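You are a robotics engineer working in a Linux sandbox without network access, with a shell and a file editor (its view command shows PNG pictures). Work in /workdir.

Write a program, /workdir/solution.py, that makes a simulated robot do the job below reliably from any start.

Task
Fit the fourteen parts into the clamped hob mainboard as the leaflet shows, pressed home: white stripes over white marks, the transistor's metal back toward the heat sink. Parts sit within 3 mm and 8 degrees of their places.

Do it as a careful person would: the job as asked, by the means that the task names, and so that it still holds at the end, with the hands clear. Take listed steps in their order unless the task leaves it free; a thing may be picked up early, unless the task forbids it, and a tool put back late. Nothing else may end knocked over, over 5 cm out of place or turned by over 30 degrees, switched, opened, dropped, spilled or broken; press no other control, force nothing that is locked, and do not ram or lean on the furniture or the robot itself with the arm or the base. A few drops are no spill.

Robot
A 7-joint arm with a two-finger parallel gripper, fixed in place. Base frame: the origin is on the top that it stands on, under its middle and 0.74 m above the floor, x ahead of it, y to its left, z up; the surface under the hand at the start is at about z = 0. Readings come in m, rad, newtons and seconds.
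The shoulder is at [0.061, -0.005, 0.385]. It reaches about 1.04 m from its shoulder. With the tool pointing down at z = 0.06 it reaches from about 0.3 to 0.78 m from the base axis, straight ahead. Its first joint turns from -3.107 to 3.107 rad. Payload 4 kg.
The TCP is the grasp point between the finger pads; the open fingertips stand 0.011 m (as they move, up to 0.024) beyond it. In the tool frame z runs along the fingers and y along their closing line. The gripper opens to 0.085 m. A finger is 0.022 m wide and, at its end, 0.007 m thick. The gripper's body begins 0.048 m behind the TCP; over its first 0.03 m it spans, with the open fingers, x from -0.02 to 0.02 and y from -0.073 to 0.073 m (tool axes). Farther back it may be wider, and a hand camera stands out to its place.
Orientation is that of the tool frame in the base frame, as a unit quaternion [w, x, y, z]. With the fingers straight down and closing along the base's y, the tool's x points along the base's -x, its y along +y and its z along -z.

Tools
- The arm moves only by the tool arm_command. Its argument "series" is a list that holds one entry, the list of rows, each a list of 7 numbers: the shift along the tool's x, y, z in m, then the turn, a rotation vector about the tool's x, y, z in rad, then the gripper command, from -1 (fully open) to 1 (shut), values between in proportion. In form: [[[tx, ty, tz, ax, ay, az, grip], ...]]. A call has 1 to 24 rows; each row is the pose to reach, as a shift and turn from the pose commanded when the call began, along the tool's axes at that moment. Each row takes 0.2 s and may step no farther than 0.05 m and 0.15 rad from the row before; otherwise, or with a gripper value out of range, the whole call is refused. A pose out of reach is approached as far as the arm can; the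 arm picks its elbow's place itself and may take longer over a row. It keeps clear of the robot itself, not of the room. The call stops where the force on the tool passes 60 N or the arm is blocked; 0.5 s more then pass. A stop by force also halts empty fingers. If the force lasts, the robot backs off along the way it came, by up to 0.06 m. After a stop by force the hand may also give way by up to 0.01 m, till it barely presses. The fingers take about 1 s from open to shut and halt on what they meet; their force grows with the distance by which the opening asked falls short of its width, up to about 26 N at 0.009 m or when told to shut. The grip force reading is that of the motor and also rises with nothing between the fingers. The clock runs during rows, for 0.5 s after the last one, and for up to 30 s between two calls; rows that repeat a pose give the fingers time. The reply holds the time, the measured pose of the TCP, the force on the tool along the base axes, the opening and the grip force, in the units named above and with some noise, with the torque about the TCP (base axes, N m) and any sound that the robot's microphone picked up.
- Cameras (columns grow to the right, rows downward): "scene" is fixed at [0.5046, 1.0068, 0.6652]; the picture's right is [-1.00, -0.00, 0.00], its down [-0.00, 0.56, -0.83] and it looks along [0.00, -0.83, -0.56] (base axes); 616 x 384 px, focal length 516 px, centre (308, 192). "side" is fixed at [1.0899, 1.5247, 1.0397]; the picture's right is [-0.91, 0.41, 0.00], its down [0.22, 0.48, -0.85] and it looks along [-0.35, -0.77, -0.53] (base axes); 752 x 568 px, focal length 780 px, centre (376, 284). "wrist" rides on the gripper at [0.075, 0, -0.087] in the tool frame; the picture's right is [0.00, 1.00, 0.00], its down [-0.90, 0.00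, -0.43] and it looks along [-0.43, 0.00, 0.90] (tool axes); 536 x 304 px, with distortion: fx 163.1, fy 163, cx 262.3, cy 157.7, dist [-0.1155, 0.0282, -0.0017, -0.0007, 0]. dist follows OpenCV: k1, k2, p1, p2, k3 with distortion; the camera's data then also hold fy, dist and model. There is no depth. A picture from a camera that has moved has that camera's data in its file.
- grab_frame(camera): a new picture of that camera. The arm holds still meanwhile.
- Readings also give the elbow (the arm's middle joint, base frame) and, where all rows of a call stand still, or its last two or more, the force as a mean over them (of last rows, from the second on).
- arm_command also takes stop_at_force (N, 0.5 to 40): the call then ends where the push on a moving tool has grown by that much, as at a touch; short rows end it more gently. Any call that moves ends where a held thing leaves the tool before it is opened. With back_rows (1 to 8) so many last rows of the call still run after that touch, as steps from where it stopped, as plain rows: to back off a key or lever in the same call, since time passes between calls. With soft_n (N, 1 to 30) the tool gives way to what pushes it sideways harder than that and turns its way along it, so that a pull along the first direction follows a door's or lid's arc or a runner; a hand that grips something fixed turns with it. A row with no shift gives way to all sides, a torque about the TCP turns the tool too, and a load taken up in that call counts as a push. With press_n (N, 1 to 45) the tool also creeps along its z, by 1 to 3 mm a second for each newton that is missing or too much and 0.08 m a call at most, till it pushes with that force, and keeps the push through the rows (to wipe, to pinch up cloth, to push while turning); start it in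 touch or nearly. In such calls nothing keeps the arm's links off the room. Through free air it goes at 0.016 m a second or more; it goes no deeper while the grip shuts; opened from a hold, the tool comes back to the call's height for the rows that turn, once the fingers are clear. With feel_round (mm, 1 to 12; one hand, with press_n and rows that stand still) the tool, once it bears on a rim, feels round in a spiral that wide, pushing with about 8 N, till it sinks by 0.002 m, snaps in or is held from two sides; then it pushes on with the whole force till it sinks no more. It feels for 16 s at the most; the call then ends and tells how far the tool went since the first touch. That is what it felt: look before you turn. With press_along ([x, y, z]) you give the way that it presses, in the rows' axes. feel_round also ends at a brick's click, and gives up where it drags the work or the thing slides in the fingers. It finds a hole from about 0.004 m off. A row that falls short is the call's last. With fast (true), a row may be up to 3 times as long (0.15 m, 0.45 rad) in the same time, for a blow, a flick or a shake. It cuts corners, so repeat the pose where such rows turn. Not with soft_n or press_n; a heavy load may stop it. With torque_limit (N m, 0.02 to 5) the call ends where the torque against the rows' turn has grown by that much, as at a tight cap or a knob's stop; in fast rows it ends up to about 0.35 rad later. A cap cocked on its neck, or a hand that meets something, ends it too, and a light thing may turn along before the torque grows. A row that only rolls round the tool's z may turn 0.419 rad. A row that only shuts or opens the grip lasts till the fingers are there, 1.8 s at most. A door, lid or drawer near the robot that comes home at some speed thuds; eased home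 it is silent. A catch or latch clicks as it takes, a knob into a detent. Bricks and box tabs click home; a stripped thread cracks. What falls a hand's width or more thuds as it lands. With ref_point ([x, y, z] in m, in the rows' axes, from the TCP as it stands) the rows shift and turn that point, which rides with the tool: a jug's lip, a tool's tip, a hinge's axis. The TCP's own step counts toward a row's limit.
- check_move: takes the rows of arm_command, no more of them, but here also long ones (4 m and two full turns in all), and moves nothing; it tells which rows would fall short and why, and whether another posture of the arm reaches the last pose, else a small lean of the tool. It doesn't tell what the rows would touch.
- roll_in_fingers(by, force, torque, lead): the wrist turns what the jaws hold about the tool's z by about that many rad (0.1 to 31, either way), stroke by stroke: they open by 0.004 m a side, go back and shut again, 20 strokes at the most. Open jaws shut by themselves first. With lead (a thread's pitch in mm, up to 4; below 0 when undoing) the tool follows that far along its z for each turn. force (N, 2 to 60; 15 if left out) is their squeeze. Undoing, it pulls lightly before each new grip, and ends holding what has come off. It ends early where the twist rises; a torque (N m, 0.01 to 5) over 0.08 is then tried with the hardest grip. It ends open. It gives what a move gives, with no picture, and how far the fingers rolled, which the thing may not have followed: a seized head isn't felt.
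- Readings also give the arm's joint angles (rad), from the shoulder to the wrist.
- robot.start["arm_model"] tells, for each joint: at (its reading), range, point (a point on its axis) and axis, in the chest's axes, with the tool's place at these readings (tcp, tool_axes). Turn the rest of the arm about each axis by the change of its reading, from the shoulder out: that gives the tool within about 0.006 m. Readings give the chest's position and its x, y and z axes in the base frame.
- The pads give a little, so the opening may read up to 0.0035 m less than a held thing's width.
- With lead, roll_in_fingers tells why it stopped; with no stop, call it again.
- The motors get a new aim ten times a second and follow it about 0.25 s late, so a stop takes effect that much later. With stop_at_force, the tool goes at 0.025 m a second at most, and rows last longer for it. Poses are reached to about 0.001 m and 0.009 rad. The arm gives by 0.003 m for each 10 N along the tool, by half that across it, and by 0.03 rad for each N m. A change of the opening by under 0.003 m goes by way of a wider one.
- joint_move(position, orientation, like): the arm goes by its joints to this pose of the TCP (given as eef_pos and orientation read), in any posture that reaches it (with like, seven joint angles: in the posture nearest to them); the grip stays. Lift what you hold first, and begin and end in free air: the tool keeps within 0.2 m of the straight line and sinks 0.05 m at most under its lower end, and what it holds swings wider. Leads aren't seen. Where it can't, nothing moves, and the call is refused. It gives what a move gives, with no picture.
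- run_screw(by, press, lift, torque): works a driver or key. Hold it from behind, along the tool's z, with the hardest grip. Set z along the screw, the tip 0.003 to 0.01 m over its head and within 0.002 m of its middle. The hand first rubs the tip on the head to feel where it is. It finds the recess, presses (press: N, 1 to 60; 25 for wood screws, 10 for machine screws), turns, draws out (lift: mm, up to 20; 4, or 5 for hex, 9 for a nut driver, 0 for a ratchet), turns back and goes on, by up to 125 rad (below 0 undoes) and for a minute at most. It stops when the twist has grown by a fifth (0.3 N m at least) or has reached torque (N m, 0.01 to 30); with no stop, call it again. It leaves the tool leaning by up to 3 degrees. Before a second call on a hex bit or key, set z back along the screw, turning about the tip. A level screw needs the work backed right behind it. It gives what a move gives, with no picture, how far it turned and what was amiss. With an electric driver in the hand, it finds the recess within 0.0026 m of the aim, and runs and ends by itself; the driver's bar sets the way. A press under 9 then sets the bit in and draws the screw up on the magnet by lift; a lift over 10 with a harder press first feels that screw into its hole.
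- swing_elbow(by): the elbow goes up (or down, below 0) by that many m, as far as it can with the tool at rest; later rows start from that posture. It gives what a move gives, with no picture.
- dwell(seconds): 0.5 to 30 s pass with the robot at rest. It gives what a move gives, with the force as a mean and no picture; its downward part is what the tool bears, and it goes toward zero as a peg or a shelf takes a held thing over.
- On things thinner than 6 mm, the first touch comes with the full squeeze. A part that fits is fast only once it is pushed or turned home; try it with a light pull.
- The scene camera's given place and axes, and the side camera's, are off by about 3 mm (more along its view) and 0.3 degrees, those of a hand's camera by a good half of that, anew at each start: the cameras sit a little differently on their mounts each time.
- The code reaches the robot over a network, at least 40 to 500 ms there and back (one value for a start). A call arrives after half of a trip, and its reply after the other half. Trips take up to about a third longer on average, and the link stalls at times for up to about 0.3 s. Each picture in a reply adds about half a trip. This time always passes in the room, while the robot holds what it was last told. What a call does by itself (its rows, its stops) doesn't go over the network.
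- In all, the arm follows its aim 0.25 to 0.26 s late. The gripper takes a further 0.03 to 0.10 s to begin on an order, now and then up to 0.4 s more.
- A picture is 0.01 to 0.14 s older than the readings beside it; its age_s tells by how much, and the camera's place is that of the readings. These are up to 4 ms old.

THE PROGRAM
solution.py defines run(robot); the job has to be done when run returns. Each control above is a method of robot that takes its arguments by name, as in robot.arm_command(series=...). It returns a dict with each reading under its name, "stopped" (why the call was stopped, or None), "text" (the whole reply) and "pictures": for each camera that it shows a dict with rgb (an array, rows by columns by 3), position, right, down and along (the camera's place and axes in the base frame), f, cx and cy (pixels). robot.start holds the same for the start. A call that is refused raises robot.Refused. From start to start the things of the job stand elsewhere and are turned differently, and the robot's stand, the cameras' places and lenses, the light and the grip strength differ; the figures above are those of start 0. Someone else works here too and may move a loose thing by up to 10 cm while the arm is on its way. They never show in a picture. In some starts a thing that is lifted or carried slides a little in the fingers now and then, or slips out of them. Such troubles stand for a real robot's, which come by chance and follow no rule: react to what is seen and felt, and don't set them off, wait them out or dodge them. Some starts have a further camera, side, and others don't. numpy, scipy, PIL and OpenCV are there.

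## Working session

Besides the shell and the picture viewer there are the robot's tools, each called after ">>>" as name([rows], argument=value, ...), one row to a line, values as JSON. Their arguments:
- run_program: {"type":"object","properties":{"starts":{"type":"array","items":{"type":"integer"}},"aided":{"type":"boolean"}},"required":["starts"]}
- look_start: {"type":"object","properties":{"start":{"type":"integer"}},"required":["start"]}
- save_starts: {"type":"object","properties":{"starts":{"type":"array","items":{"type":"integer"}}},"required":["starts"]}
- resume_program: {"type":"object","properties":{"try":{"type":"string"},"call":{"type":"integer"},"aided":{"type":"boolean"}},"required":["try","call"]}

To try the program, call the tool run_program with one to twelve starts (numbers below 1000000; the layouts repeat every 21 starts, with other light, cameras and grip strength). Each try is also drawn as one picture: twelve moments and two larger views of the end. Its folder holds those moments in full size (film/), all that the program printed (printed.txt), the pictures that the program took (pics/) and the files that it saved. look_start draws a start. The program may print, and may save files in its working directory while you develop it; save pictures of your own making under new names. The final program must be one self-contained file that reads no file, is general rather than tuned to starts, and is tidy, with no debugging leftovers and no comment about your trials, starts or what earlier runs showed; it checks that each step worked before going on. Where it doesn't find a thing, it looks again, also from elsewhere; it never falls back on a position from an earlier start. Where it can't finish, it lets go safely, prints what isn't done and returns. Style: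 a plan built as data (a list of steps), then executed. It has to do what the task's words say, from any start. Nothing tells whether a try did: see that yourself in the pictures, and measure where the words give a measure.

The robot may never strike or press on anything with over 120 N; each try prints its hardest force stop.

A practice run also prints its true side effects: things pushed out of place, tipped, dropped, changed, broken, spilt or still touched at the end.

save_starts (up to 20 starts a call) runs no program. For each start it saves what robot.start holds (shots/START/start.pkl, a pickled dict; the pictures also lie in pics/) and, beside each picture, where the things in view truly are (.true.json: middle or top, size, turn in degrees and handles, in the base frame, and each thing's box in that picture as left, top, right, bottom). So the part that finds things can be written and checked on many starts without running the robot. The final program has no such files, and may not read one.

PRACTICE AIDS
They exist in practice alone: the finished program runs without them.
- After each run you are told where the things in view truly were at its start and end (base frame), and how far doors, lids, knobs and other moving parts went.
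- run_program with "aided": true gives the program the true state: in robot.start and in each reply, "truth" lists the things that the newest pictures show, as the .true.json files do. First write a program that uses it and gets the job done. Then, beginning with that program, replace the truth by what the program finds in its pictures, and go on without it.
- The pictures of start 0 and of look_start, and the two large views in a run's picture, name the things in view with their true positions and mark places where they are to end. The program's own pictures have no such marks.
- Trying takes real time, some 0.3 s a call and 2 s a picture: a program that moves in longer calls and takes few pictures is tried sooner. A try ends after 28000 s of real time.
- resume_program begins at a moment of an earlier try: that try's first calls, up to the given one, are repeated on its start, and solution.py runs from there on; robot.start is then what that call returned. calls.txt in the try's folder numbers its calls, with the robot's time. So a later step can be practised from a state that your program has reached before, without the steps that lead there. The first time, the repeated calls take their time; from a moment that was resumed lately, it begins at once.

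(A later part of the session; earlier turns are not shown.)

```bash
cd /workdir && cat dev/x3.py dev/dbg.py dev/tail.py dev/v.sh dev/lib.py dev/ex.py; ls runs; dev/v.sh 012_start9 48 400 | cut -c1-230 | head -90
```

```text
def run(robot):
    job=Job(robot); arm=job.arm; S=job.scene
    for f in (job.find_board,job.map_table,job.measure_board,job.survey): f()
    r=np.linalg.norm(S.board.pose[:2,3]); P={p.name:p for p in S.parts}
    key=round(robot.start['eef_pos'][0]*1000); debug('key',key)
    def tr(part):
        job.picture(); t=TRUTH.get(TN[part.name]); return t and (t['centre'],t['yaw'],t['tilt'])
    def grab(part):
        for _ in range(4):
            g=job.inspect(part); pl=Planner(S,arm.kinematics,part)
            m=[] if g.leaning or (part.name=='buzzer' and part.pose[2,2]>0.9) else pl.fittings(part.pose,pl.obstacles)
            if m:
                debug('grab',part.name,m[0].grip.hold,m[0].grip.hand[:3,1:3].T.round(2).tolist()); return m[0],job.pick(part,m[0])
            job.set_aside(part,part.name=='buzzer')
    def scan(part,held,seat):
        home,rise=job.carry(part,held,seat); pt=apply(held,-PIN*Z); B=seat[:3,:3]
        debug('held truth',tr(part),'model',apply(arm.pose@held,part.centre).round(4))
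        job.descend(home,pt,(12,9,7.5)); job.picture()
        for du,dv in [(0,0),(.7,0),(1.4,0),(2.1,0),(-.7,0),(-1.4,0),(-2.1,0),(0,0),(0,.7),(0,1.4),(0,2.1),(0,-.7),(0,-1.4),(0,-2.1),(0,0)]:
            T=shifted(home,B@(du*MM,dv*MM,0))
            arm.steer(shifted(T,8.5*MM*Z),pt); arm.steer(shifted(T,7*MM*Z),pt); a=B.T@-arm.miss(home,pt)*1000
            arm.move(shifted(arm.aim,Z*(4.3-a[2])*MM)); arm.follow([arm.aim]*3)
            debug('poke',(du,dv),a.round(1),(B.T@-arm.miss(home,pt)*1000).round(1),(B.T@np.array(arm.reply.get('mean force',arm.force))).round(1),arm.reply.get('heard'))
            arm.move(shifted(arm.aim,Z*4*MM))
        debug('held truth',tr(part),'model',apply(arm.pose@held,part.centre).round(4))
        arm.rise(rise)
    def foam(part,held):
        obs=S.obstacles([part]); best=None
        for f in S.foams:
            for u,v in lattice((-0.06,0,0.06),(-0.04,0.04)):
                for yaw in range(0,360,30):
                    T=f.pose@frame(turn(yaw*DEG*Z),(u,v,0)); G=T@inverse(held); e=min(arm.kinematics.ease(G),arm.kinematics.ease(shifted(G,0.06*Z)))-0.05*gap(G,arm.aim)[1]-0.3*gap(G,arm.aim)[0]
                    if (best is None or e>best[0]) and obs.distances(apply(T,[0.025*Z])).min()>0.024 and obs.shortfall(shifted(G,2*MM*Z),[arm.width+0.01],MM,5*MM)<=0: best=e,T
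        T=best[1]; home,rise=job.carry(part,held,T); pt=apply(held,-PIN*Z); job.descend(home,pt,(10,7.5))
        for h in range(9):
            arm.move(shifted(arm.aim,-Z*MM)); debug('foam',(-arm.miss(home,pt)*1000).round(1),arm.force,arm.reply.get('heard'))
            if arm.force[2]>9: break
        debug('truth',tr(part)); part.pose=arm.pose@held; job.let_go(PLAY,rise+0.02); debug('released',tr(part))
    def finish(part,held,seat):
        home,rise=job.carry(part,held,seat); pt=apply(held,-PIN*Z); B=seat[:3,:3]; job.descend(home,pt,(12,9,7.5))
        for h in range(14):
            arm.move(shifted(arm.aim,-Z*MM)); debug('push',(B.T@-arm.miss(home,pt)*1000).round(1),(B.T@arm.force).round(1),arm.reply.get('heard'))
            if arm.force[2]>14 or arm.reply.get('heard'): break
        part.pose=seat; part.fitted=True; job.let_go(TIGHT_PLAY,rise); debug('end',tr(part))
    names={0:['relay','purple can'],1:['blue can','yellow capacitor'],2:['buzzer','black capacitor']}[SEL(S)]
    for name in names:
        try:
            part=P[name]; m,held=grab(part); scan(part,held,m.goal); foam(part,held)
            m,held=grab(part); finish(part,held,m.goal)
        except Trouble as e: debug('TROUBLE',e); arm.open_to(0.05); arm.rise(0.05)
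def SEL(S):
    return int(np.argmin([np.linalg.norm(S.board.pose[:2,3]-b) for b in BOARDS]))
BOARDS=[[0.539, 0.07], [0.54, 0.069], [0.467, 0.14]]
import pickle, time, sys, traceback
np.set_printoptions(precision=4,suppress=True,linewidth=200,legacy='1.25')
LOG=[]; NOTES=[]; TRUTH={}
DBG=open('debug.txt','w')
def debug(*a): print('#%d'%len(LOG),*a,file=DBG,flush=True)
TN={'heat sink':'heat sink','transistor':'power transistor','rectifier':'rectifier module','black capacitor':'black film capacitor','ring choke':'ring choke','transformer':'small transformer','grey capacitor':'grey film capacitor','control card':'control card','relay':'white relay','yellow capacitor':'yellow film capacitor','fuse':'ceramic fuse','buzzer':'buzzer','purple can':'purple can capacitor','blue can':'blue can capacitor'}
def pose_text(scene,part,T): L=inverse(scene.floor())@T; return 'at %s up %s yaw %d'%((apply(L,part.middle)*1000).round(1).tolist(),L[2,:3].round(2).tolist(),np.arctan2(L[1,0],L[0,0])/DEG)
def truth_off(scene,part):
    t=TRUTH.get(TN[part.name]); return 0 if t is None else np.linalg.norm(apply(part.pose,part.centre)-t['centre'])
def truth_text(scene,part,T):
    t=TRUTH.get(TN[part.name])
    if t is None: return ''
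    return 'ERR %s dyaw %d tilt %d/%d'%(((apply(T,part.centre)-t['centre'])*1000).round(1).tolist(),(np.arctan2(T[1,0],T[0,0])/DEG-t['yaw']+90)%360-90,np.arccos(np.clip(T[2,2],-1,1))/DEG,t['tilt'])
def tag(p,job): p.call=len(LOG); p.meta=(len(LOG),job.arm.pose.copy(),job.arm.width); return p
def note(kind,job,part,pictures):
    s=job.scene
    NOTES.append(dict(kind=kind,call=len(LOG),part=part and part.name,pics=[p.meta for p in pictures],gains=job.gains,mount=job.mount,board=s.board.pose,table=(s.table.solids[0].outline,s.table.pose),foams=[f.pose for f in s.foams],tall=[t.pose for t in s.tall],wall=s.tall[1].centre,clutter=s.clutter,poses={p.name:(p.pose,p.fitted) for p in s.parts},truth=dict(TRUTH)))
class Rec:
    def __init__(s,robot):
        s.r=robot; s.start=robot.start; s.Refused=robot.Refused
        for t in s.start.get('truth',[]): TRUTH[t['name']]=t
    def __getattr__(s,name):
        def f(**k):
            try: r=getattr(s.r,name)(**k)
            except s.Refused as e: LOG.append((name,k,{})); debug('REFUSED',name,e); raise
            LOG.append((name,k,{a:b for a,b in r.items() if a!='pictures'}))
            for t in r.get('truth',[]): TRUTH[t['name']]=t
            if r.get('stopped') and 'stop_at_force' not in k: debug('STOP',r['stopped'],r['force'])
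            if r.get('heard') and r['heard']!='snap': debug('HEARD',r['heard'])
            return r
        return f

_run=run
def run(robot):
    t0=time.time()
    try: _run(Rec(robot))
    except Exception: traceback.print_exc(file=sys.stdout); traceback.print_exc(file=DBG)
    finally:
        pickle.dump((LOG,NOTES),open('log.pkl','wb')); print('cpu',round(time.process_time()),'wall',round(time.time()-t0),'calls',len(LOG))
#!/bin/bash
# compact view of a run's debug file: v.sh RUN FROM TO [extra grep -v]
awk -v a=$2 -v b=$3 '{n=substr($1,2)+0; if(n>=a&&n<=b)print}' /workdir/runs/$1/debug.txt | grep -v "travel\|   ->\| spot \|grasp\| map \|${4:-zzzz}" | sed -E 's/stopped in row [0-9]+: the force on the tool changed.*/touch/; s/; the commanded pose is now the measured one//; s/([0-9]\.[0-9]{3})[0-9]+/\1/g; s/ None $//; s/, /,/g; s/  +/ /g; s/-?0\.0([],])/0\1/g; s/\.0([],])/\1/g; s/STOP stopped in row . it sank and bears.*/sank/' | grep -v "=====\| sank\|it sank" | cut -c1-170
import sys,pickle,glob,time,os
os.environ['OPENBLAS_NUM_THREADS']='1'; os.environ['OMP_NUM_THREADS']='1'
for f in sorted(glob.glob('/workdir/src/[a-z]_*.py')): exec(compile(open(f).read(),f,'exec'))
cv2.setNumThreads(1)
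np.set_printoptions(precision=4,suppress=True,linewidth=200,legacy='1.25')
exec([l for l in open('/workdir/dev/dbg.py') if l.startswith('TN')][0])
def debug(*a): pass
RUNS=sorted(glob.glob('/workdir/runs/00[89]_*'),key=lambda r:int(r.split('start')[1])%21)
def load(run):
    L=pickle.load(open(run+'/log.pkl','rb')); gains=white_balance(np.vstack([e['pic']['rgb'] for e in L[:2]]))
    for e in L: e['P']=Picture(e['pic'],gains,Thing(hand_solids(e['width']),e['tool']))
    return L
def truth_of(L,name,i):
    for e in L[i::-1]+L[i:]:
        for t in e['truth']:
            if t['name']==name: return t
def scenery(L,board):
    out=[Thing(board_solids(),board)]; seen=[]
    for e in L:
        for t in e['truth']:
            if 'pink' in t['name'] and not any(np.linalg.norm(np.subtract(t['centre'],s))<0.05 for s in seen):
                seen.append(t['centre']); out.append(Thing([block('pink',190,146,0,14)],frame(turn(t['yaw']*DEG*Z),(*t['centre'][:2],board[2,3]-0.02))))
            if t['name']=='leaflet' and abs(apply(inverse(board),t['centre'])[0])<0.2 and not any(np.linalg.norm(np.subtract(t['centre'],s))<0.05 for s in seen):
                seen.append(t['centre']); out.append(Thing([Solid('any',[(-96,0),(96,0),(39,265)],-210,210,0)],frame(turn(t['yaw']*DEG*Z),(*t['centre'][:2],board[2,3]-0.02))))
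    return out
def overlay(P,part,pose,size=200,others=[]):
    c=apply(pose,part.centre); v=c-P.pose[:3,3]; z=unit(v); x=unit(np.cross(z,Z)) if z[2]>-0.99 else unit(np.cross(z,X)); y=np.cross(z,x)
    s=Sheet(frame(np.stack([x,y,z],1),c),(2.6*part.radius,)*2,2.6*part.radius/size)
    im=np.clip(255*(np.nan_to_num(P.sample(s.points))/200).clip(0)**0.75,0,255).astype(np.uint8)
    eye=apply(inverse(pose),P.pose[:3,3]); h=part.cast(eye,apply(inverse(pose),s.points.reshape(-1,3))-eye)
    lab=np.where(np.isfinite(h.min(0)),np.array([part.paints.index(q.paint) for q in part.solids])[h.argmin(0)]+1,0).reshape(size,size).astype(np.uint8)
    edge=(cv2.dilate(lab,np.ones((2,2)))!=cv2.erode(lab,np.ones((2,2)))); im[edge]=im[edge]*0.4+np.array([255,0,255])*0.6
    return im
def sheet(tiles,cols,name='v/a.png'):
    tiles=list(tiles)
    while len(tiles)%cols: tiles.append(np.zeros_like(tiles[0]))
    cv2.imwrite(name,np.vstack([np.hstack(tiles[i:i+cols]) for i in range(0,len(tiles),cols)])[...,::-1])

exec(''.join(l for l in open('/workdir/dev/dbg.py') if l.startswith('def pose_text')))

def note(*a): pass
def truth_text(*a): return ''
def truth_off(*a): return 0
def tag(p,j): return p

import json
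class Run:
    """A program run's pictures and notes."""
    def __init__(s,name):
        s.L,s.N=pickle.load(open(f'/workdir/runs/{name}/log.pkl','rb'))
        fs=sorted(glob.glob(f'/workdir/runs/{name}/pics/*_wrist.png'),key=lambda f:int(f.split('/')[-1].split('_')[0]))[1:]
        s.files=dict(zip([i+1 for i,(n,k,r) in enumerate(s.L) if n=='grab_frame'],fs)); s.start=int(name.split('start')[1])
    def state(s,call):
        r=[r for n,k,r in s.L[:call] if 'eef_pos' in r][-1]; w,x,y,z=r['orientation']
        return frame(Rotation.from_quat([x,y,z,w]).as_matrix(),r['eef_pos']),r['width']
    def note(s,call): return ([n for n in s.N if n['call']<=call] or s.N[:1])[-1]
    def picture(s,call):
        call=min(s.files,key=lambda c:abs(c-call)); n=s.note(call); f=s.files[call]; d=json.load(open(f[:-3]+'json')); d['rgb']=cv2.imread(f)[...,::-1]
        T,w=s.state(call); return Picture(d,n['gains'],Thing(hand_solids(w),T)).mounted(n['mount'])
    def scene(s,call): return scene_of(s.note(call))
def layout(k):
    n=pickle.load(open(f'/workdir/v/scene{k}.pkl','rb')); return scene_of(n),n['start']
def scene_of(n):
        S=Scene(); S.board.pose=n['board']; S.table=Thing([Solid('table',n['table'][0]/MM,-30,0)],n['table'][1])
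        S.foams=[Thing(foam_solids(),p) for p in n['foams']]; S.clutter=n['clutter']
        S.tall[1:]=[Thing([block('any',3000,100,0,900,y=n['wall'][1]/MM)],n['tall'][1]),Thing(leaflet_solids(),n['tall'][2])]
        for p in S.parts: p.pose,p.fitted=n['poses'][p.name]
        return S
exec(open('/workdir/dev/lib.py').read())
from multiprocessing import Pool
def one(k):
    S,n=layout(k); K=Kinematics(pickle.load(open(f'/workdir/shots/{n}/start.pkl','rb'))); out=[]
    for p in S.parts: p.pose=None
    for p in S.parts:
        if p.shape!='rod':
            P=Planner(S,K,p); t=''
            for up in ([Y,-Y] if p.turns==(0,) else [Y])+([X,-X] if p.shape=='can' and p.turns==(0,) else [X] if p.shape=='can' else []):
                m=P.fittings(resting(p,swing(up,Z)[None],np.zeros(3),0)[0],BARE_TABLE,False)
                t+='/'+('--' if not m else '%d:%.0f'%(np.arccos(-m[0].grip.hand[2,2])/DEG+.5,m[0].grip.hold))
            out.append(p.name[:3]+t)
        p.pose,p.fitted=S.seats(p)[0],True
    r=np.linalg.norm(S.board.pose[:2,3]-K.shoulder[:2]); return f'{k} r{r:.2f} '+' '.join(out)
with Pool(2) as pool:
    for o in pool.imap(one,[k for k in range(21) if k!=18] if len(sys.argv)<2 else eval(sys.argv[1])): print(o,flush=True)
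003_start0
004_start0
005_start17
006_start0
006_start10
006_start12
006_start3
007_start0
007_start12
007_start18
007_start4
008_start1
008_start10
008_start11
008_start2
008_start3
008_start7
009_start13
009_start15
009_start16
009_start19
009_start20
009_start21
009_start26
009_start29
009_start35
009_start38
009_start6
009_start9
010_start0
010_start1
010_start10
010_start15
010_start3
010_start5
010_start7
010_start9
011_start0
011_start12
011_start4
012_start0
012_start10
012_start9
#48 errors [('ring choke','ERR [-4,-32.6,-9] dyaw')]
#48 SURVEY 103.4 10 [] 46
#48 key 456
#56 inspect buzzer 3 (0.36,0.43,0,False,'at [140.9,0.9,13] up [0,0,1] yaw -81','ERR [0.3,1,0] dyaw -59 tilt 0/0')
#61 inspect buzzer 5 (0.36,0.45,0.001,False,'at [141.1,1,13] up [0,0,1] yaw 163','ERR [0.2,0.9,0] dyaw 184 tilt 0/0')
#61 move buzzer set_down 4.4 0.8 0.016 0.002 [[-0.9,0.5,0],[0.4,0.7,-0.6]] at [-15,-135,7.9] up [-0.5,-0.87,0] yaw 135
#65 hover 0.214 0.020 0.02
#66 descend 17.245 [ 0.4 0.1 17.3] 0.002 True
#67 descend 3 [0.8 0.1 2. ] 0.002 True
#68 descend 0 [-0.3 -0.6 -0.1] 0.002 True
#69 descend 0 [ 0.6 -0.1 1.2] 0.002 True
#70 shut 0.012 0.016 [-1.797 -0.172 -1.874 ] [-1.1 -2.2 5.2]
#71 STOP stopped in row 3: the held thing left the tool [-0.1,-0.6,0.2]
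#73 TROUBLE it slipped out of the fingers
#82 inspect black capacitor 3 (0.56,0.58,0.023,False,'at [173.8,86,8.5] up [0,1,0] yaw 61','ERR [-0.3,-0.7,-0.5] dyaw 179 tilt 89/90')
#82 move black capacitor set_down 8.6 3.7 0.036 0.004 [[1,0,0],[0,-1,0.3]] at [-15,-165,8.5] up [0,1,0] yaw 15
#84 hover 0.440 0.044 0.044
#85 descend 20.283 [ 0.1 0.9 19.9] 0.003 True
#86 descend 3 [-0.9 -0.1 4.2] 0.003 True
#87 descend 0 [ 0.5 -0.3 -1.1] 0.003 True
#88 descend 0 [0.1 0.4 0.4] 0.003 True
#89 shut 0.035 0.036 [-0.011 -0.307 -0.313] [0.2 0. 1.1]
#92 descend 2 [-0.4 -0.1 2.1] 0.004 True
#93 down [-0.230 0.076 0.3 ] [-0.1 -0.3 0.6] touch
#103 inspect black capacitor 3 (0.42,0.51,0.038,False,'at [-14.6,-164.5,8.5] up [0,1,0] yaw 14','ERR [-1.2,-0.5,-0.5] dyaw 179 tilt 89/90')
#103 grab black capacitor 3.471 [[-1,0,0],[0,-0.64,-0.77]]
#106 hover 0.621 0.044 0.044
#107 descend 21.245 [ 1. 0.2 20.7] 0.006 True
#108 descend 3 [-0.4 0.8 3.4] 0.006 True
#109 descend 0 [0.3 0.1 0.4] 0.006 True
#110 shut 0.035 0.036 [-0.499 0.261 -0.244] [0.2 0.2 0. ]
#115 held truth ([0.44,0.054,0.047],-135,0) model [0.440 0.054 0.047]
#116 descend 12 [ 0.7 0.1 12.1] 0.006 True
#117 descend 9 [-0.9 0.3 9.3] 0.006 True
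#118 descend 7.5 [ 0.3 -0.9 7.4] 0.006 False
#123 poke (0,0) [ 0.8 -0.9 6.9] [ 0.3 -0.8 5.6] [0.1 0.2 2.7] None
#128 poke (0.7,0) [ 0.7 -0.9 7.1] [ 0.4 -1. 5.8] [-0.1 -2.6 2.6] None
#133 poke (1.4,0) [1.6 0.3 7.2] [ 1.1 -0.5 5.9] [-0.2 -2.1 2.4] None
#138 poke (2.1,0) [ 2.1 -0.6 6.6] [ 2.3 -0.7 6.3] [-0.4 1.1 4.1] None
#143 poke (-0.7,0) [-0.8 -0.5 7.6] [-1.1 -0.6 5.7] [ 0.1 -1. 3.8] None
#148 poke (-1.4,0) [-1.3 -0.4 7.2] [-1. -0.4 5.8] [ 1. -1.7 3.7] None
#153 poke (-2.1,0) [-2.2 0.5 6.9] [-1.1 -0.3 5.7] [-0. 0.7 3.1] None
#158 poke (0,0) [ 0.8 -0.2 7.6] [ 0.9 -0.2 5.4] [-0.2 0.5 3.8] None
#163 poke (0,0.7) [ 0.1 -0.2 7.3] [ 0.3 -0.2 5. ] [ 0.1 -2.7 4.6] None
#168 poke (0,1.4) [0.1 0.4 6.6] [0.1 0.5 5.6] [ 0.9 -2.9 2.4] None
#173 poke (0,2.1) [0.3 0.3 6.9] [1. 0.2 5.7] [-0.3 -3.5 4.1] None
#178 poke (0,-0.7) [-0. 0.2 7.4] [-0.5 0. 5.6] [-0.3 3.4 3.6] None
#183 poke (0,-1.4) [-0.2 -0.1 7. ] [-0.4 -0.3 5.6] [-0. 3.2 1.9] None
#188 poke (0,-2.1) [-0.1 -2.5 6.7] [ 0.1 -2. 6. ] [0.1 0.7 3. ] None
#193 poke (0,0) [0.2 0. 7.4] [ 0.9 -0.2 5.5] [0. 0.6 3.6] None
#195 held truth ([0.441,0.055,0.039],-135,4) model [0.440 0.054 0.038]
#198 descend 10 [-0.2 0. 10.2] 0.005 True
#199 descend 7.5 [-0.4 -0.2 7.2] 0.005 True
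#200 foam [-0.2 -0.1 6.1] [ 0. -0.4 0.4] None
#201 foam [-0.2 -0. 6. ] [-0.5 -0.8 1.5] None
#202 foam [-0.1 0. 6. ] [-1.6 -1.4 5. ] None
#203 foam [0. 0. 6.] [-1.9 0. 6.3] None
#204 foam [0. 0. 6.] [-1.9 -1.3 5.9] None
#205 foam [0.3 0. 5.9] [-2.8 -0.4 9.1] None
#206 truth ([0.6,0.255,0.031],-132,4)
#211 released ([0.586,0.268,0.023],-132,90)
#220 inspect black capacitor 3 (0.54,0.6,0.021,False,'at [-173.4,-10.1,22.5] up [0,1,0] yaw 2','ERR [-0.1,0.1,-0.5] dyaw -1 tilt 89/90')
#220 grab black capacitor 2.496 [[-1,0,0],[0,-0.56,-0.83]]
#224 hover 0.647 0.043 0.044
#225 descend 14.369 [ 0.2 0.3 13.5] 0.008 True
#226 descend 3 [ 0.7 -1.4 3.2] 0.007 True
#227 descend 0 [-0.3 -0.3 -0.2] 0.007 True
#228 shut 0.035 0.036 [ 0.119 -0.169 0.005] [-0.2 0.2 0.2]
#232 descend 12 [-0. -0.2 11.9] 0.005 True
#233 descend 9 [-0.4 0.4 8.2] 0.007 True
#234 descend 7.5 [ 0.7 -0.8 8. ] 0.006 False
#235 push [-0.1 1.1 7.8] [0.3 0.9 2. ] None
#236 push [-0.4 1. 6.6] [ 0.8 -0.4 3.7] None
#237 push [-0.5 1. 6.1] [-0.4 0.9 5.4] None
#238 push [-0.6 1.1 6. ] [ 0.7 -0.8 6. ] None
#239 push [-0.5 1. 6. ] [ 1.6 -0.5 7.4] None
#240 push [-0.6 1. 5.8] [ 1.1 -0.1 9.9] None
#241 push [-0.6 0.9 5.7] [ 0.8 -0.3 12. ] None
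#242 push [-0.3 0.9 5.7] [ 1.5 -1.3 14.8] None
#246 end ([0.441,0.054,0.036],-135,1)
```

```bash
cd /workdir && dev/v.sh 012_start10 48 400 | cut -c1-200 | head -100; cat runs/012_start10/printed.txt | tail -5
```

```text
#56 inspect blue can 3 (0.57,0.77,0.098,False,'at [195.1,79.9,7.4] up [-0.25,-0.97,0] yaw -49','ERR [1.1,-1.5,0.5] dyaw 0 tilt 89/90')
#56 grab blue can 2.530 [[0.97,-0.25,0],[0.16,0.62,-0.77]]
#56 DETOUR 3 0.06 [0.13 1.01 0.25 1.99 1.23 0.4 0.38] [-0.78 1.22 0. 1.46 -0.67 1.21 -0.37]
#62 hover 0.167 0.023 0.023
#63 descend 20.341 [ 0.3 0.8 19.8] 0.002 True
#64 descend 3 [-0.2 0.2 9.9] 0.002 False
#64 early [-0.167 0.187 9.932] [-0.4 0.1 -0.3]
#65 TROUBLE the fingers met something
#67 DETOUR 3 0.15 [-0.78 1.09 0.01 1.52 -0.66 1.27 -0.41] [ 0.08 1.14 -0. 1.14 -0. 0.86 -2.44]
#80 inspect yellow capacitor 3 (0.52,0.81,0.034,False,'at [-10.7,112.5,6.5] up [0,1,0] yaw -3','ERR [0.6,-0.5,-0.5] dyaw 0 tilt 89/90')
#80 move yellow capacitor set_down 6.5 3.9 0.028 0.004 [[0,0,1],[0,-1,0]] at [-75,-135,6.5] up [0,1,0] yaw 15
#83 hover 0.548 0.036 0.036
#84 descend 22.527 [ 0.8 0.2 24.3] 0.005 True
#85 descend 3 [0.9 0.9 2.8] 0.005 True
#86 descend 0 [0.2 0.7 0.5] 0.005 True
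#87 descend 0 [-0.4 -0.2 -0.6] 0.005 True
#88 shut 0.027 0.028 [0.641 0.040 0.631] [ 0.1 0.1 -0.2]
#92 descend 2 [ 0.6 -0.5 2.8] 0.003 True
#93 down [ 0.751 -0.982 -0.1 ] [ 1.1 -0.3 -0.2] touch
#104 inspect yellow capacitor 3 (0.59,0.71,0.014,False,'at [-74.9,-132.8,6.5] up [0,1,0] yaw 14','ERR [0.4,-0.7,-0.5] dyaw 0 tilt 89/90')
#104 grab yellow capacitor 2.927 [[-1,0,0],[0,-0.64,-0.77]]
#108 hover 0.592 0.034 0.035
#109 descend 16.669 [ 1.4 0.1 17.4] 0.008 True
#110 descend 3 [-1.4 -0.5 3. ] 0.005 True
#111 descend 0 [ 1. -0.4 0.2] 0.005 True
#112 descend 0 [-0. 0.1 -0.9] 0.005 True
#113 shut 0.026 0.027 [0.714 0.872 0.329] [-0.5 -0.4 0. ]
#118 held truth ([0.534,0.122,0.045],45,0) model [0.533 0.122 0.045 ]
#119 descend 12 [ 0. 0.6 11.7] 0.006 True
#120 descend 9 [-0.4 -0.4 9.3] 0.006 True
#121 descend 7.5 [0.7 0.1 7.3] 0.006 True
#126 poke (0,0) [-0. -0.2 7.4] [0.2 0.5 4.7] [0.4 1.2 3.1] None
#131 poke (0.7,0) [ 0.4 -0.2 7.3] [0.6 0.5 5. ] [-0.4 0.5 2.5] None
#136 poke (1.4,0) [ 1.9 -0.4 6.9] [ 1. -0.8 5.2] [-0.3 0.4 2.7] None
#141 poke (2.1,0) [1.9 0.3 5.8] [2.1 0.5 5.3] [-0. 0.1 2.8] None
#146 poke (-0.7,0) [-1.2 0.2 7.3] [-0.9 -0. 5. ] [ 0.2 -0.7 2.2] None
#151 poke (-1.4,0) [-2.7 0.2 6.5] [-2.3 -0.2 5.5] [-0.3 -0.1 2.6] None
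#156 poke (-2.1,0) [-2.1 0. 5.6] [-1.2 0.1 5.3] [-0.1 -1.8 1.7] None
#161 poke (0,0) [0.4 0.1 6.8] [ 0.5 -0. 4.8] [ 0. -0.3 2.3] None
#166 poke (0,0.7) [-0.1 0.9 7.7] [ 0. -0.1 5. ] [ 0.1 -2. 2.8] None
#171 poke (0,1.4) [-0.4 0.7 7.2] [0. 0.3 5. ] [ 0.7 -2.8 1.8] None
#176 poke (0,2.1) [-0.3 2.4 7.4] [-0.4 1.6 4.8] [-0. -1.6 2.3] None
#181 poke (0,-0.7) [-0.1 -0.8 7.3] [-0.2 -1.2 5. ] [-0.3 0.3 3.2] None
#186 poke (0,-1.4) [-0.7 -2.6 6.2] [-0.5 -2.7 5.1] [-0.1 -0.4 2.4] None
#191 poke (0,-2.1) [-0.5 -2.5 6.8] [ 0.5 -2.1 5.4] [-0.4 -0.2 1. ] None
#196 poke (0,0) [-0.4 0.9 6.6] [-0.6 1.1 5.4] [-0.4 0.6 1.4] None
#198 held truth ([0.534,0.123,0.037],45,0) model [0.533 0.122 0.036]
#202 descend 10 [0. 0.4 9.9] 0.006 True
#203 descend 7.5 [-0.1 0.6 7.9] 0.006 True
#204 foam [ 0.1 -0. 6.9] [-0.8 -0.8 1.4] None
#205 foam [0.4 0.9 5.3] [-0.6 -0.6 1.3] None
#206 foam [0.5 0.9 5.3] [-0.3 -1.3 3.2] None
#207 foam [0.5 0.9 5.2] [ 0. -0.8 4.1] None
#208 foam [0.5 0.9 5.2] [-1. -0.6 4.4] None
#209 foam [0.6 0.8 5.2] [-1.7 -0.7 6.3] None
#210 foam [0.7 0.9 5.1] [-1.3 -1.3 8.2] None
#211 foam [0.9 0.9 5.1] [-3.1 -0.5 10.2] None
#212 truth ([0.7,0.215,0.028],30,1)
#217 released ([0.695,0.223,0.024],30,43)
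#226 inspect yellow capacitor 3 (0.52,0.71,0.068,True,'at [-219.2,-1.7,27.2] up [-0.02,-0.66,0.75] yaw 164','ERR [-0.4,0.1,0.9] dyaw 0 tilt 41/43')
#226 move yellow capacitor set_down 8.2 3.3 0.027 0.004 [[1,0,0],[0,0.8,-0.6]] at [-105,-135,6.5] up [0,-1,0] yaw 165
#230 hover 0.759 0.034 0.035
#231 descend 17.909 [ 0.4 0.9 17.9] 0.004 True
#232 descend 3 [ 0.1 -0.7 3.1] 0.006 True
#233 descend 0 [ 0.5 0.2 -0.2] 0.005 True
#234 shut 0.027 0.027 [-0.068 0.635 -0.211] [0.8 0.7 0.9]
#237 descend 2 [-0. 0.4 1.4] 0.003 True
#238 down [0.045 0.573 1.462] [-0.5 0.9 0.1] touch
#248 inspect yellow capacitor 3 (0.55,0.68,0.021,False,'at [-105,-134.6,6.5] up [0,1,0] yaw -15','ERR [0.3,-0.3,-0.5] dyaw 179 tilt 89/90')
#248 grab yellow capacitor 2.927 [[-1,0,0],[0,-0.64,-0.77]]
#252 hover 0.601 0.034 0.035
#253 descend 16.669 [-0. -0.3 16.4] 0.002 True
#254 descend 3 [0.2 0.1 2.5] 0.002 True
#255 descend 0 [ 0.2 -0.1 0.7] 0.002 True
#256 descend 0 [-0.1 -0. -0.2] 0.002 True
#257 shut 0.026 0.027 [ 0.160 -0.177 0.055] [-0.5 -0.2 0.2]
#260 STOP stopped in row 7: the held thing left the tool [0.3,-0.5,-0.2]
#260 SHORT [ 0.24 0.78 -0.1 2.04 0.04 -0.01 -0.43] time: 572.7
#261 TROUBLE it slipped out of the fingers
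cpu 146 wall 617 calls 263
```

```bash
cd /workdir && cat src/g_scene.py; sed -n 1,200p src/f_sight.py
```

```text
# ---------------------------------------------------------------- what stands where

WORKPLACE = (1.5, 0.9)
UNSEEN_HEIGHT = 0.09  # a thin, shiny top doesn't show, so unknown things count as this tall
COME_IN_FOAM = ('transistor', 'rectifier', 'control card')
SEARCH_ORDER = ('yellow capacitor', 'blue can', 'purple can', 'ring choke', 'transformer', 'heat sink', 'control card',
                'black capacitor', 'grey capacitor', 'rectifier', 'relay', 'buzzer', 'transistor', 'fuse')


class Scene:
    def __init__(self):
        self.parts, self.clutter = parts_list(), []
        self.table = Thing([block('table', 4000, 4000, -30, 0)], frame())
        self.board = Thing(board_solids())
        self.foams, self.tall = [], [Thing(stand_solids(), frame())]

    def things(self, but=()):
        """All that stands on the table, as far as its place is known."""
        return [thing for thing in (self.board, *self.foams, *self.tall, *self.parts) if thing.pose is not None and thing not in but]

    def obstacles(self, but=()):
        return Obstacles([box for thing in self.things(but) for box in thing.boxes()] + self.clutter)

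    def floor(self, height=0.0):
        """The board's frame, at this height over the table."""
        return frame(self.board.pose[:3, :3], (*self.board.pose[:2, 3], height))

    def seats(self, part):
        return [self.board.pose @ frame(turn(angle * DEG * Z), part.seat) for angle in part.turns]

    def loose_near(self, pose, part, within):
        """The other loose parts that come this close to the part at this pose, the nearest first."""
        box = Obstacles([(pose @ frame(at=part.middle), part.size / 2)])
        others = [(box.distances(apply(other.pose, other.skin)).min(), other) for other in self.parts
                  if other is not part and other.pose is not None and not other.fitted]
        return [other for room, other in sorted(others, key=lambda item: item[0]) if room < within]

    def ground(self, points):
        """The height of what a thing would rest on at these points."""
        heights = np.zeros(points.shape[:-1])
        for pose, half in [foam.boxes()[0] for foam in self.foams] + self.board.boxes()[:2]:
            heights[(np.abs(apply(inverse(pose), points)[..., :2]) < half[:2]).all(-1)] = pose[2, 3] + half[2]
        return heights

    def on_table(self, points, margin=0.0):
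        top = self.table.solids[0]
        return (apply(inverse(self.table.pose), points)[..., :2] @ top.out.T < top.offsets[:-2] - margin).all(-1)

    def map_out(self, pictures):
        """Find the table's outline, the wall, the leaflet and the foam blocks; tells whether all are there."""
        unhidden = [np.float32(picture.render([self.table, self.tall[0]])[1] == 'table') for picture in pictures]

        def shows(points, paint):
            seen = np.array([np.where(picture.sample(points, mask) > 0.99, likeness(picture.sample(points), paint) > 1.5, np.nan)
                             for picture, mask in zip(pictures, unhidden)])
            return np.nansum(seen, 0), np.isfinite(seen).sum(0)

        def pink(points):
            count, views = shows(points, 'pink')
            return (2 * count - views) / np.maximum(views, 1)

        def covered(points):
            count, views = shows(points, 'table')
            return np.where(count > 0, -1, (views > 0) * self.on_table(points))

        sheet = Sheet(self.floor(), WORKPLACE, 5 * MM)
        green = cv2.morphologyEx(np.uint8(shows(sheet.points, 'table')[0] > 0), cv2.MORPH_OPEN, np.ones((9, 9)))
        if not green.any():
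            return False
        outline = sheet.local(cv2.approxPolyDP(cv2.convexHull(cv2.findNonZero(green)), 2, True)[:, 0])
        self.table = Thing([Solid('table', outline / MM, -30, 0)], self.floor())
        self.foams = [Thing(foam_solids(), pose) for vote, pose in find_rectangles(pink, self.floor(FOAM_TOP), WORKPLACE, FOAM_SIZE, 3) if vote > 0.55]
        vote, foot = find_rectangles(covered, self.floor() @ frame(at=0.25 * Y), (1.0, 0.5), LEAFLET_FOOT, 1, np.arange(-30, 31, 5) * DEG)[0]
        face = foot @ frame(turn(-LEAFLET_SLANT * X), -Y * LEAFLET_FOOT[1] / 2)
        wall = Thing([block('any', 3000, 100, 0, 900, y=outline[:, 1].max() / MM + 50)], self.floor())
        self.tall[1:] = [wall, Thing(leaflet_solids(), face)]
        debug('map', round(vote, 2), apply(inverse(self.floor()), foot[:3, 3]), len(self.foams))
        return vote > 0.4 and len(self.foams) == 2

    def judge(self, part, place, pictures, count=3, thorough=True):
        """The part's pose near this place as the pictures show it, or None if they don't show the place."""
        views = views_of(part, place, pictures, [self.table, *self.things([part])], count)
        levels = np.unique(self.ground(place + np.vstack([0 * Z, tube_skin(part.radius / 2, [0], 8)])))
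        return estimate(part, place, views, levels, self.obstacles([part]), thorough) if views else None

    def match(self, part, pose, pictures):
        """How well the pictures agree with the part at this pose, or None if they don't show it."""
        views = views_of(part, apply(pose, part.middle), pictures, [self.table, *self.things([part])], 3)
        tallies = [view.tally(pose[None], view.shown(pose, part.fine)) for view in views]
        return sum((value * cover).sum() for value, cover in tallies) / (sum(cover.sum() for _, cover in tallies) + 1) if views else None

    def spot(self, pictures):
        """Give a rough pose to the missing parts that the pictures show."""
        sheet = Sheet(self.floor(), WORKPLACE, 2.5 * MM)
        ground = self.ground(sheet.points)
        points = np.dstack([sheet.points[..., :2], ground + 5 * MM])
        shares, total = dict.fromkeys(PAINTS, 0), 3
        for picture in pictures:
            depth, paints = picture.render([self.table, *self.things()])
            rays = picture.pose[:3, 3] - points
            distance = np.linalg.norm(rays, axis=-1)
            weight = np.float32((picture.sample(points, depth * (paints != 'any')) > distance - 5 * MM) * rays[..., 2] / distance ** 3)
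            for paint, purity in purities(picture.rgb, backdrop(picture.rgb, paints)).items():
                shares[paint] += weight * np.nan_to_num(picture.sample(points, purity))
            total += weight
        near = 1 / (1 + (np.maximum(np.linalg.norm(points - self.board.pose[:3, 3], axis=-1) - 0.4, 0) / 0.1) ** 2)
        room = Obstacles([box for thing in self.tall for box in thing.boxes()]).distances(points.reshape(-1, 3)).min(0)
        near *= np.clip(room.reshape(ground.shape) / (12 * MM), 0, 1)
        in_foam = cv2.erode(np.uint8(np.abs(ground - FOAM_TOP) < MM), np.ones((11, 11)))
        for part in sorted(self.parts, key=lambda part: SEARCH_ORDER.index(part.name)):
            if part.pose is None:
                prior = near * (1 + 1.5 * in_foam * (part.name in COME_IN_FOAM))
                for place in part.missed:
                    prior = prior * np.where(np.linalg.norm((points - place)[..., :2], axis=-1) < part.radius + 5 * MM, 0.4, 1)
                self.pick_out(part, pictures, sheet, shares[part.telling] / total, prior, ground)

    def pick_out(self, part, pictures, sheet, evidence, prior, ground):
        """Put the part on that patch of its colour which it fits best."""
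        inner, outer = np.prod(np.sort(part.size)[1:]) ** 0.5 / 4 / sheet.cell, 1.3 * part.radius / sheet.cell
        votes = prior * (cv2.GaussianBlur(evidence, (0, 0), inner) - cv2.GaussianBlur(evidence, (0, 0), outer))
        for other in self.parts:
            if other.pose is not None:
                cells = sheet.cells(apply(inverse(sheet.pose) @ other.pose, other.hull))
                cv2.fillConvexPoly(votes, cv2.convexHull(np.int32(cells.round())), 0)
        found = []
        for vote, (x, y) in sheet.peaks(votes, part.radius + 5 * MM, 5):
            if vote > max(0.02, 0.3 * votes.max()):
                guess = self.judge(part, np.r_[sheet.points[y, x, :2], ground[y, x] + part.size.min() / 2], pictures, thorough=False)
                if guess and guess.fit > 0.1:
                    found.append((prior[y, x] * guess.fit * (guess.match + 0.3), guess, vote))
        debug('spot', part.name, [(round(float(v), 2), round(g.match, 2), round(float(r), 2), round(g.fit, 2), apply(inverse(self.floor()), g.pose[:3, 3]).round(3)[:2].tolist()) for r, g, v in found])
        if found:
            part.pose = max(found, key=lambda item: item[0])[1].pose

    def find_clutter(self, pictures):
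        """Box in whatever else stands about: columns that look strange and that no picture sees through."""
        sheet, sights = Sheet(self.floor(), WORKPLACE, 5 * MM), []
        for picture in pictures:
            depth, paints = picture.render([self.table, *self.things()])
            strange = np.uint8(backdrop(picture.rgb, paints) < 1)
            plain = 1 - cv2.dilate(strange | np.uint8(paints == 'any'), np.ones((4, 4)))
            sights.append((picture, depth * plain, cv2.dilate(cv2.erode(strange, np.ones((2, 2))), np.ones((5, 5)))))
        ground = self.ground(sheet.points)
        known = Obstacles([box for thing in self.things(self.foams) for box in thing.boxes()])
        room = np.array([known.distances(row).min(0) for row in np.dstack([sheet.points[..., :2], ground + 5 * MM])])
        standing, heights = self.on_table(sheet.points, 0.03) & (room > 12 * MM), np.zeros(ground.shape)
        for rise in np.arange(5, 120, 10) * MM:
            points = np.dstack([sheet.points[..., :2], ground + rise])
            through = sum(picture.sample(points, depth) > np.linalg.norm(points - picture.pose[:3, 3], axis=-1)
                          for picture, depth, _ in sights)
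            odd = sum(picture.sample(points, strange) > 0.5 for picture, _, strange in sights)
            standing &= (through == 0) & (odd > (rise < 0.01))
            heights[standing] = ground[standing] + (rise + 10 * MM if rise < 0.11 else 0.3)
        raised = cv2.erode(np.uint8(ground > 0), np.ones((5, 5))) > 0
        bare = cv2.erode(np.uint8(ground == 0), np.ones((5, 5))) > 0
        _, labels, stats, _ = cv2.connectedComponentsWithStats(np.uint8(bare & (heights > 0)))
        heights = np.where((labels > 0) & (stats[labels, cv2.CC_STAT_AREA] > 4), np.maximum(heights, UNSEEN_HEIGHT), heights * raised)
        self.clutter = []
        for row, line in enumerate(heights.reshape(len(heights) // 2, 2, -1, 2).max((1, 3))):
            for height, run in itertools.groupby(range(len(line)), line.__getitem__):
                if height:
                    run = list(run)
                    middle = sheet.place((run[0] + run[-1] + 0.5, 2 * row + 0.5)) + Z * height / 2
                    self.clutter.append((frame(sheet.pose[:3, :3], middle), np.array([len(run) * sheet.cell, sheet.cell, height / 2])))


# ---------------------------------------------------------------- finding a part's pose in pictures

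def backdrop(colours, paints):
    """The likeness of these colours to the paints that are expected there or close by."""
    likely = np.zeros(paints.shape, np.float32)
    for paint in np.unique(paints):
        near = cv2.dilate((paints == paint).astype(np.uint8), np.ones((4, 4)))
        likely = np.maximum(likely, near * likeness(colours, paint) * (8 if paint == 'any' else 1))
    return likely + 2 * STRAY


class View:
    """What one picture says about a part near a place: for each of its paints, how much each pixel speaks for it."""

    def __init__(self, picture, part, place, others):
        self.picture, self.part, self.eye = picture, part, picture.pose[:3, 3]
        ball = picture.project(place + (part.radius + 15 * MM) * 0.85 * lattice(*[(-1, 0, 1)] * 3))
        self.low = np.maximum(ball[ball[:, 0] > -100].min(0).astype(int), 0)
        high = ball.max(0).astype(int)
        self.window = np.s_[self.low[1]:high[1], self.low[0]:high[0]]
        self.depth, paints = picture.render(others, self.window)
        colours = picture.rgb[self.window]
        behind = backdrop(colours, paints)
        self.purity, self.strange = purities(colours, behind), 1 / (1 + (behind / 1.5) ** 2)
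        level = np.log(colours + 25)
        glint = cv2.morphologyEx(level.min(-1), cv2.MORPH_TOPHAT, cv2.getStructuringElement(cv2.MORPH_ELLIPSE, (7, 7)))
        glint = np.tanh((glint - 0.1) / 0.2)
        slope = np.sqrt(sum((np.gradient(level, axis=axis) ** 2).mean(-1) for axis in (0, 1)))
        edge = np.log(0.3 + slope / 0.06)
        marks = {'pin': 5 * glint, 'ridge': 3 * glint, 'edge': edge, 'print': 1 + edge, 'any': 0 * edge}
        layers = [marks[paint] if paint in marks else contrast(likeness(colours, paint), behind) for paint in part.paints]
        self.height = len(colours) + 2
        self.evidence = np.vstack([np.pad(layer, ((0, 2), (0, 0))) for layer in layers]).astype(np.float32)

    def shown(self, pose, surface):
        """The patches of the part's surface that it doesn't hide itself."""
        eye = apply(inverse(pose), self.eye).astype(np.float32)
        points, areas, paints = surface
        facing = np.flatnonzero(((eye - points) * areas).sum(1) > -0.1 * np.linalg.norm(eye) * np.linalg.norm(areas, axis=1))
        rays = points[facing] + 0.03 * MM * areas[facing] / np.linalg.norm(areas[facing], axis=1, keepdims=True) - eye
        hits = self.part.cast(eye, rays).min(0)
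        keep = facing[(hits > 0.999) | ((rays * areas[facing]).sum(1) > 0)]
        return points[keep].T, areas[keep].T, paints[keep]

    def tally(self, poses, shown):
        """For each pose and patch: the evidence at its pixel, and how many pixels it covers in plain sight."""
        points, areas, paints = shown
        local = (inverse(self.picture.pose) @ poses).astype(np.float32)
        x, y, z = np.moveaxis(local[:, :3, :3] @ points + local[:, :3, 3:], 1, 0)
        eyes = -np.einsum('kij,ki->kj', local[:, :3, :3], local[:, :3, 3])
        distance = np.sqrt(x * x + y * y + z * z)
        cover = np.maximum(eyes @ areas - (points * areas).sum(0), 0) / distance ** 3 * self.picture.focal[0] ** 2
        columns, rows = (np.float32(value - low) for value, low in zip(self.picture.pixels(x, y, z), self.low))
        cover *= cv2.remap(self.depth, columns, rows, cv2.INTER_NEAREST) > distance - 2 * MM
        return cv2.remap(self.evidence, columns, rows + np.float32(paints * self.height), cv2.INTER_LINEAR), cover

    def agreement(self, pose):
        """The pixels that bear out the part at this pose, and those that it would cover or leave unexplained round it."""
        depth, paints = self.picture.render([Thing(self.part.solids, pose)], self.window)
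        covered = depth < self.depth
        core = covered & np.isin(paints, list(PAINTS))
        scale = self.picture.focal[0] / np.linalg.norm(self.eye - apply(pose, self.part.middle))
        away = cv2.distanceTransform(np.uint8(~covered), cv2.DIST_L2, 3)
        borne = sum(self.purity[paint][core & (paints == paint)].sum() for paint in np.unique(paints[core]))
        return borne, core.sum() + self.strange[(away > 1.5) & (away < 1.5 + 7 * MM * scale)].sum() + 15


def views_of(part, place, pictures, others, count):
    """Views from those pictures that show the place best."""
    def blur(picture):
        pixel = picture.project(place)
        if not (12 < pixel[0] < picture.rgb.shape[1] - 12 and 12 < pixel[1] < picture.rgb.shape[0] - 12):
            return np.inf
        x, y = pixel.astype(int)
        distance = np.linalg.norm(picture.pose[:3, 3] - place)
        depth = picture.render(others, np.s_[y - 4:y + 5:2, x - 4:x + 5:2])[0]
        return distance / picture.focal[0] if (depth > distance - 0.012).mean() > 0.5 else np.inf

    ranked = sorted(((blur(picture), i) for i, picture in enumerate(pictures)))
    return [View(pictures[i], part, place, others) for size, i in ranked[:count] if size < min(3 * ranked[0][0], 4 * MM)]


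def resting(part, turns, places, level):
    """The part turned in these ways, with its middle over these places and its lowest point on this level."""
    poses = np.tile(np.eye(4), (len(turns), 1, 1))
    poses[:, :3, :3] = turns
    poses[:, :2, 3] = (places - turns @ part.middle)[:, :2]
    poses[:, 2, 3] = level - (turns[:, 2] @ part.hull.T).min(1)
    return poses


def climb(part, pose, views, surface, free, strides):
    """Improve the pose on its level, tilting it or not; gives its score and the pose."""
    def scores(steps):
        spins, rolls = (Rotation.from_rotvec(way / part.radius).as_matrix() for way in (steps[:, 3:6], steps[:, 6:] * 3 * Z))
        poses = resting(part, spins @ pose[:3, :3] @ rolls, apply(pose, part.middle) + steps[:, :3], level)
        return poses, sum(np.einsum('kn,kn->k', *view.tally(poses, patches)) for view, patches in zip(views, shown))

    level = apply(pose, part.hull)[:, 2].min()
    for number, stride in enumerate(strides):
        if number % 4 == 0 or number == len(strides) - 1:
            shown = [view.shown(pose, surface) for view in views]
        axes = np.eye(7)[[0, 1, 5] + [3, 4] * free + [6] * bool(part.shape == 'can' and abs(pose[2, 2]) < 0.9)] * stride * MM
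        _, (here, *around) = scores(np.vstack([0 * axes[:1], axes, -axes]))
        ahead, back = np.reshape(around, (2, -1))
        best = np.clip((ahead - back) / 2 / np.maximum(2 * here - ahead - back, np.abs(ahead - back).max() / 3 + 1e-6), -1.5, 1.5)
        poses, values = scores(np.outer((0, 0.5, 1, 2), best @ axes))
        pose = poses[values.argmax()]
    return values.max(), pose


def difference(part, A, B):
    """The angle between two poses, but for turns that leave the part as it was."""
    if part.shape == 'rod':
        return np.arccos(min(abs(A[:3, 0] @ B[:3, 0]), 1))
    relative = A[:3, :3].T @ B[:3, :3]
    return min(np.arccos(np.clip((np.trace(turn(angle * DEG * Z) @ relative) - 1) / 2, -1, 1)) for angle in part.turns)


def lean_of(part, pose):
    """By how much the pose is off the nearest way of lying on a level surface."""
    up = pose[2, :3]
    if part.shape == 'rod':
        return np.arcsin(min(abs(up[0]), 1))
    if part.shape == 'can':
        return min(abs(np.arccos(np.clip(up[2], -1, 1)) - np.arccos(rest[2])) for rest in part.rests)
    return np.arccos(min(1, max(turn(angle * DEG * Z) @ rest @ up for rest in part.rests for angle in part.turns)))


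def distinct(part, found, count, angle=25 * DEG):
    """The best of these (score, pose, free) that differ from one another."""
    kept = []
    for item in sorted(found, key=lambda item: -item[0]):
        if len(kept) < count and all(difference(part, item[1], other[1]) > angle or item[2] != other[2] for other in kept):
            kept.append(item)
    return kept


def seeds(part, place, levels, leaning):
    """Ways in which the part may rest or lean near the place, as (pose, free)."""
    found = []
    for level, up in itertools.product(levels, part.rests):
        span = 180 if part.shape == 'rod' or abs(up[2]) > 0.99 and 180 in part.turns else 360
        turns = np.array([turn(yaw * DEG * Z) @ swing(up, Z) for yaw in range(0, span, 30)])
        for sunk in (0, PIN) if up[2] > 0.99 and level > PIN and len(part.pins) else (0,):
            found += [(pose, False) for pose in resting(part, turns, place, level - sunk)]
    turns = Rotation.random(150, random_state=0).as_matrix()
    return found + [(pose, True) for pose in resting(part, turns, place, min(levels)) if leaning]


def fit_of(pose, views):
    """From 0 to about 0.7: how well the part at this pose accounts for what the views show."""
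    borne, claimed = np.sum([view.agreement(pose) for view in views], 0)
    return borne / claimed


@dataclass
class Estimate:
    pose: np.ndarray
    fit: float
    match: float
    lead: float
    leaning: bool


def estimate(part, place, views, levels, obstacles, thorough=True):
    """The pose that explains the views best, the share of it that matches, and its lead over other poses."""
    def room(pose):
        return obstacles.distances(apply(pose, part.skin[part.skin[:, 2] >= 0])).min(initial=1) / MM

    def improve(items, surface, strides, count):
        better = []
        for _, pose, free in items:
            score, pose = climb(part, pose, views, surface, free, strides)
            doubt = 0.02 * max(-room(pose) - 2.5, 0) + free * (0.04 + min(0.03 * max(room(pose) - 2, 0), 0.15))
            if not free or lean_of(part, pose) > 6 * DEG:
                better.append((score - doubt * abs(score), pose, free))
        return distinct(part, better, count)

    starts = seeds(part, place, levels, thorough and obstacles.distances(place[None]).min() < part.radius + 8 * MM)
    found = sorted(((*climb(part, pose, views[:3], part.coarse, False, (3,)), free) for pose, free in starts), key=lambda item: -item[0])
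    level, leaning = (distinct(part, [item for item in found if item[2] == free], count, 15 * DEG)
                      for free, count in ((False, 30 if thorough else 8), (True, 14)))
    found = improve(level + leaning, part.coarse, (3, 2, 2, 1), 12 if thorough else 2)
    hops = [(0, pose @ frame(at=X * way * part.size[0] / 12), free) for _, pose, free in found[:2] for way in (-1, 1)]
    found = improve(found + hops * ('ridge' in part.paints), part.fine, (1.5, 1, 1, 0.5, 0.5), 6)
    if thorough:
        found = improve(found + [(0, pose, True) for _, pose, free in found[:2] if not free], part.fine, (1, 1, 0.7, 0.5, 0.3, 0.3), 8)
    score, pose, free = found[0]
    cover = sum(view.tally(pose[None], view.shown(pose, part.fine))[1].sum() for view in views)
    rival = max([other[0] for other in found if difference(part, pose, other[1]) > 25 * DEG], default=0)
    return Estimate(pose, fit_of(pose, views) / max(-room(pose) / 5, 1), score / (cover + 1), (score - rival) / (cover + 1), free)
```

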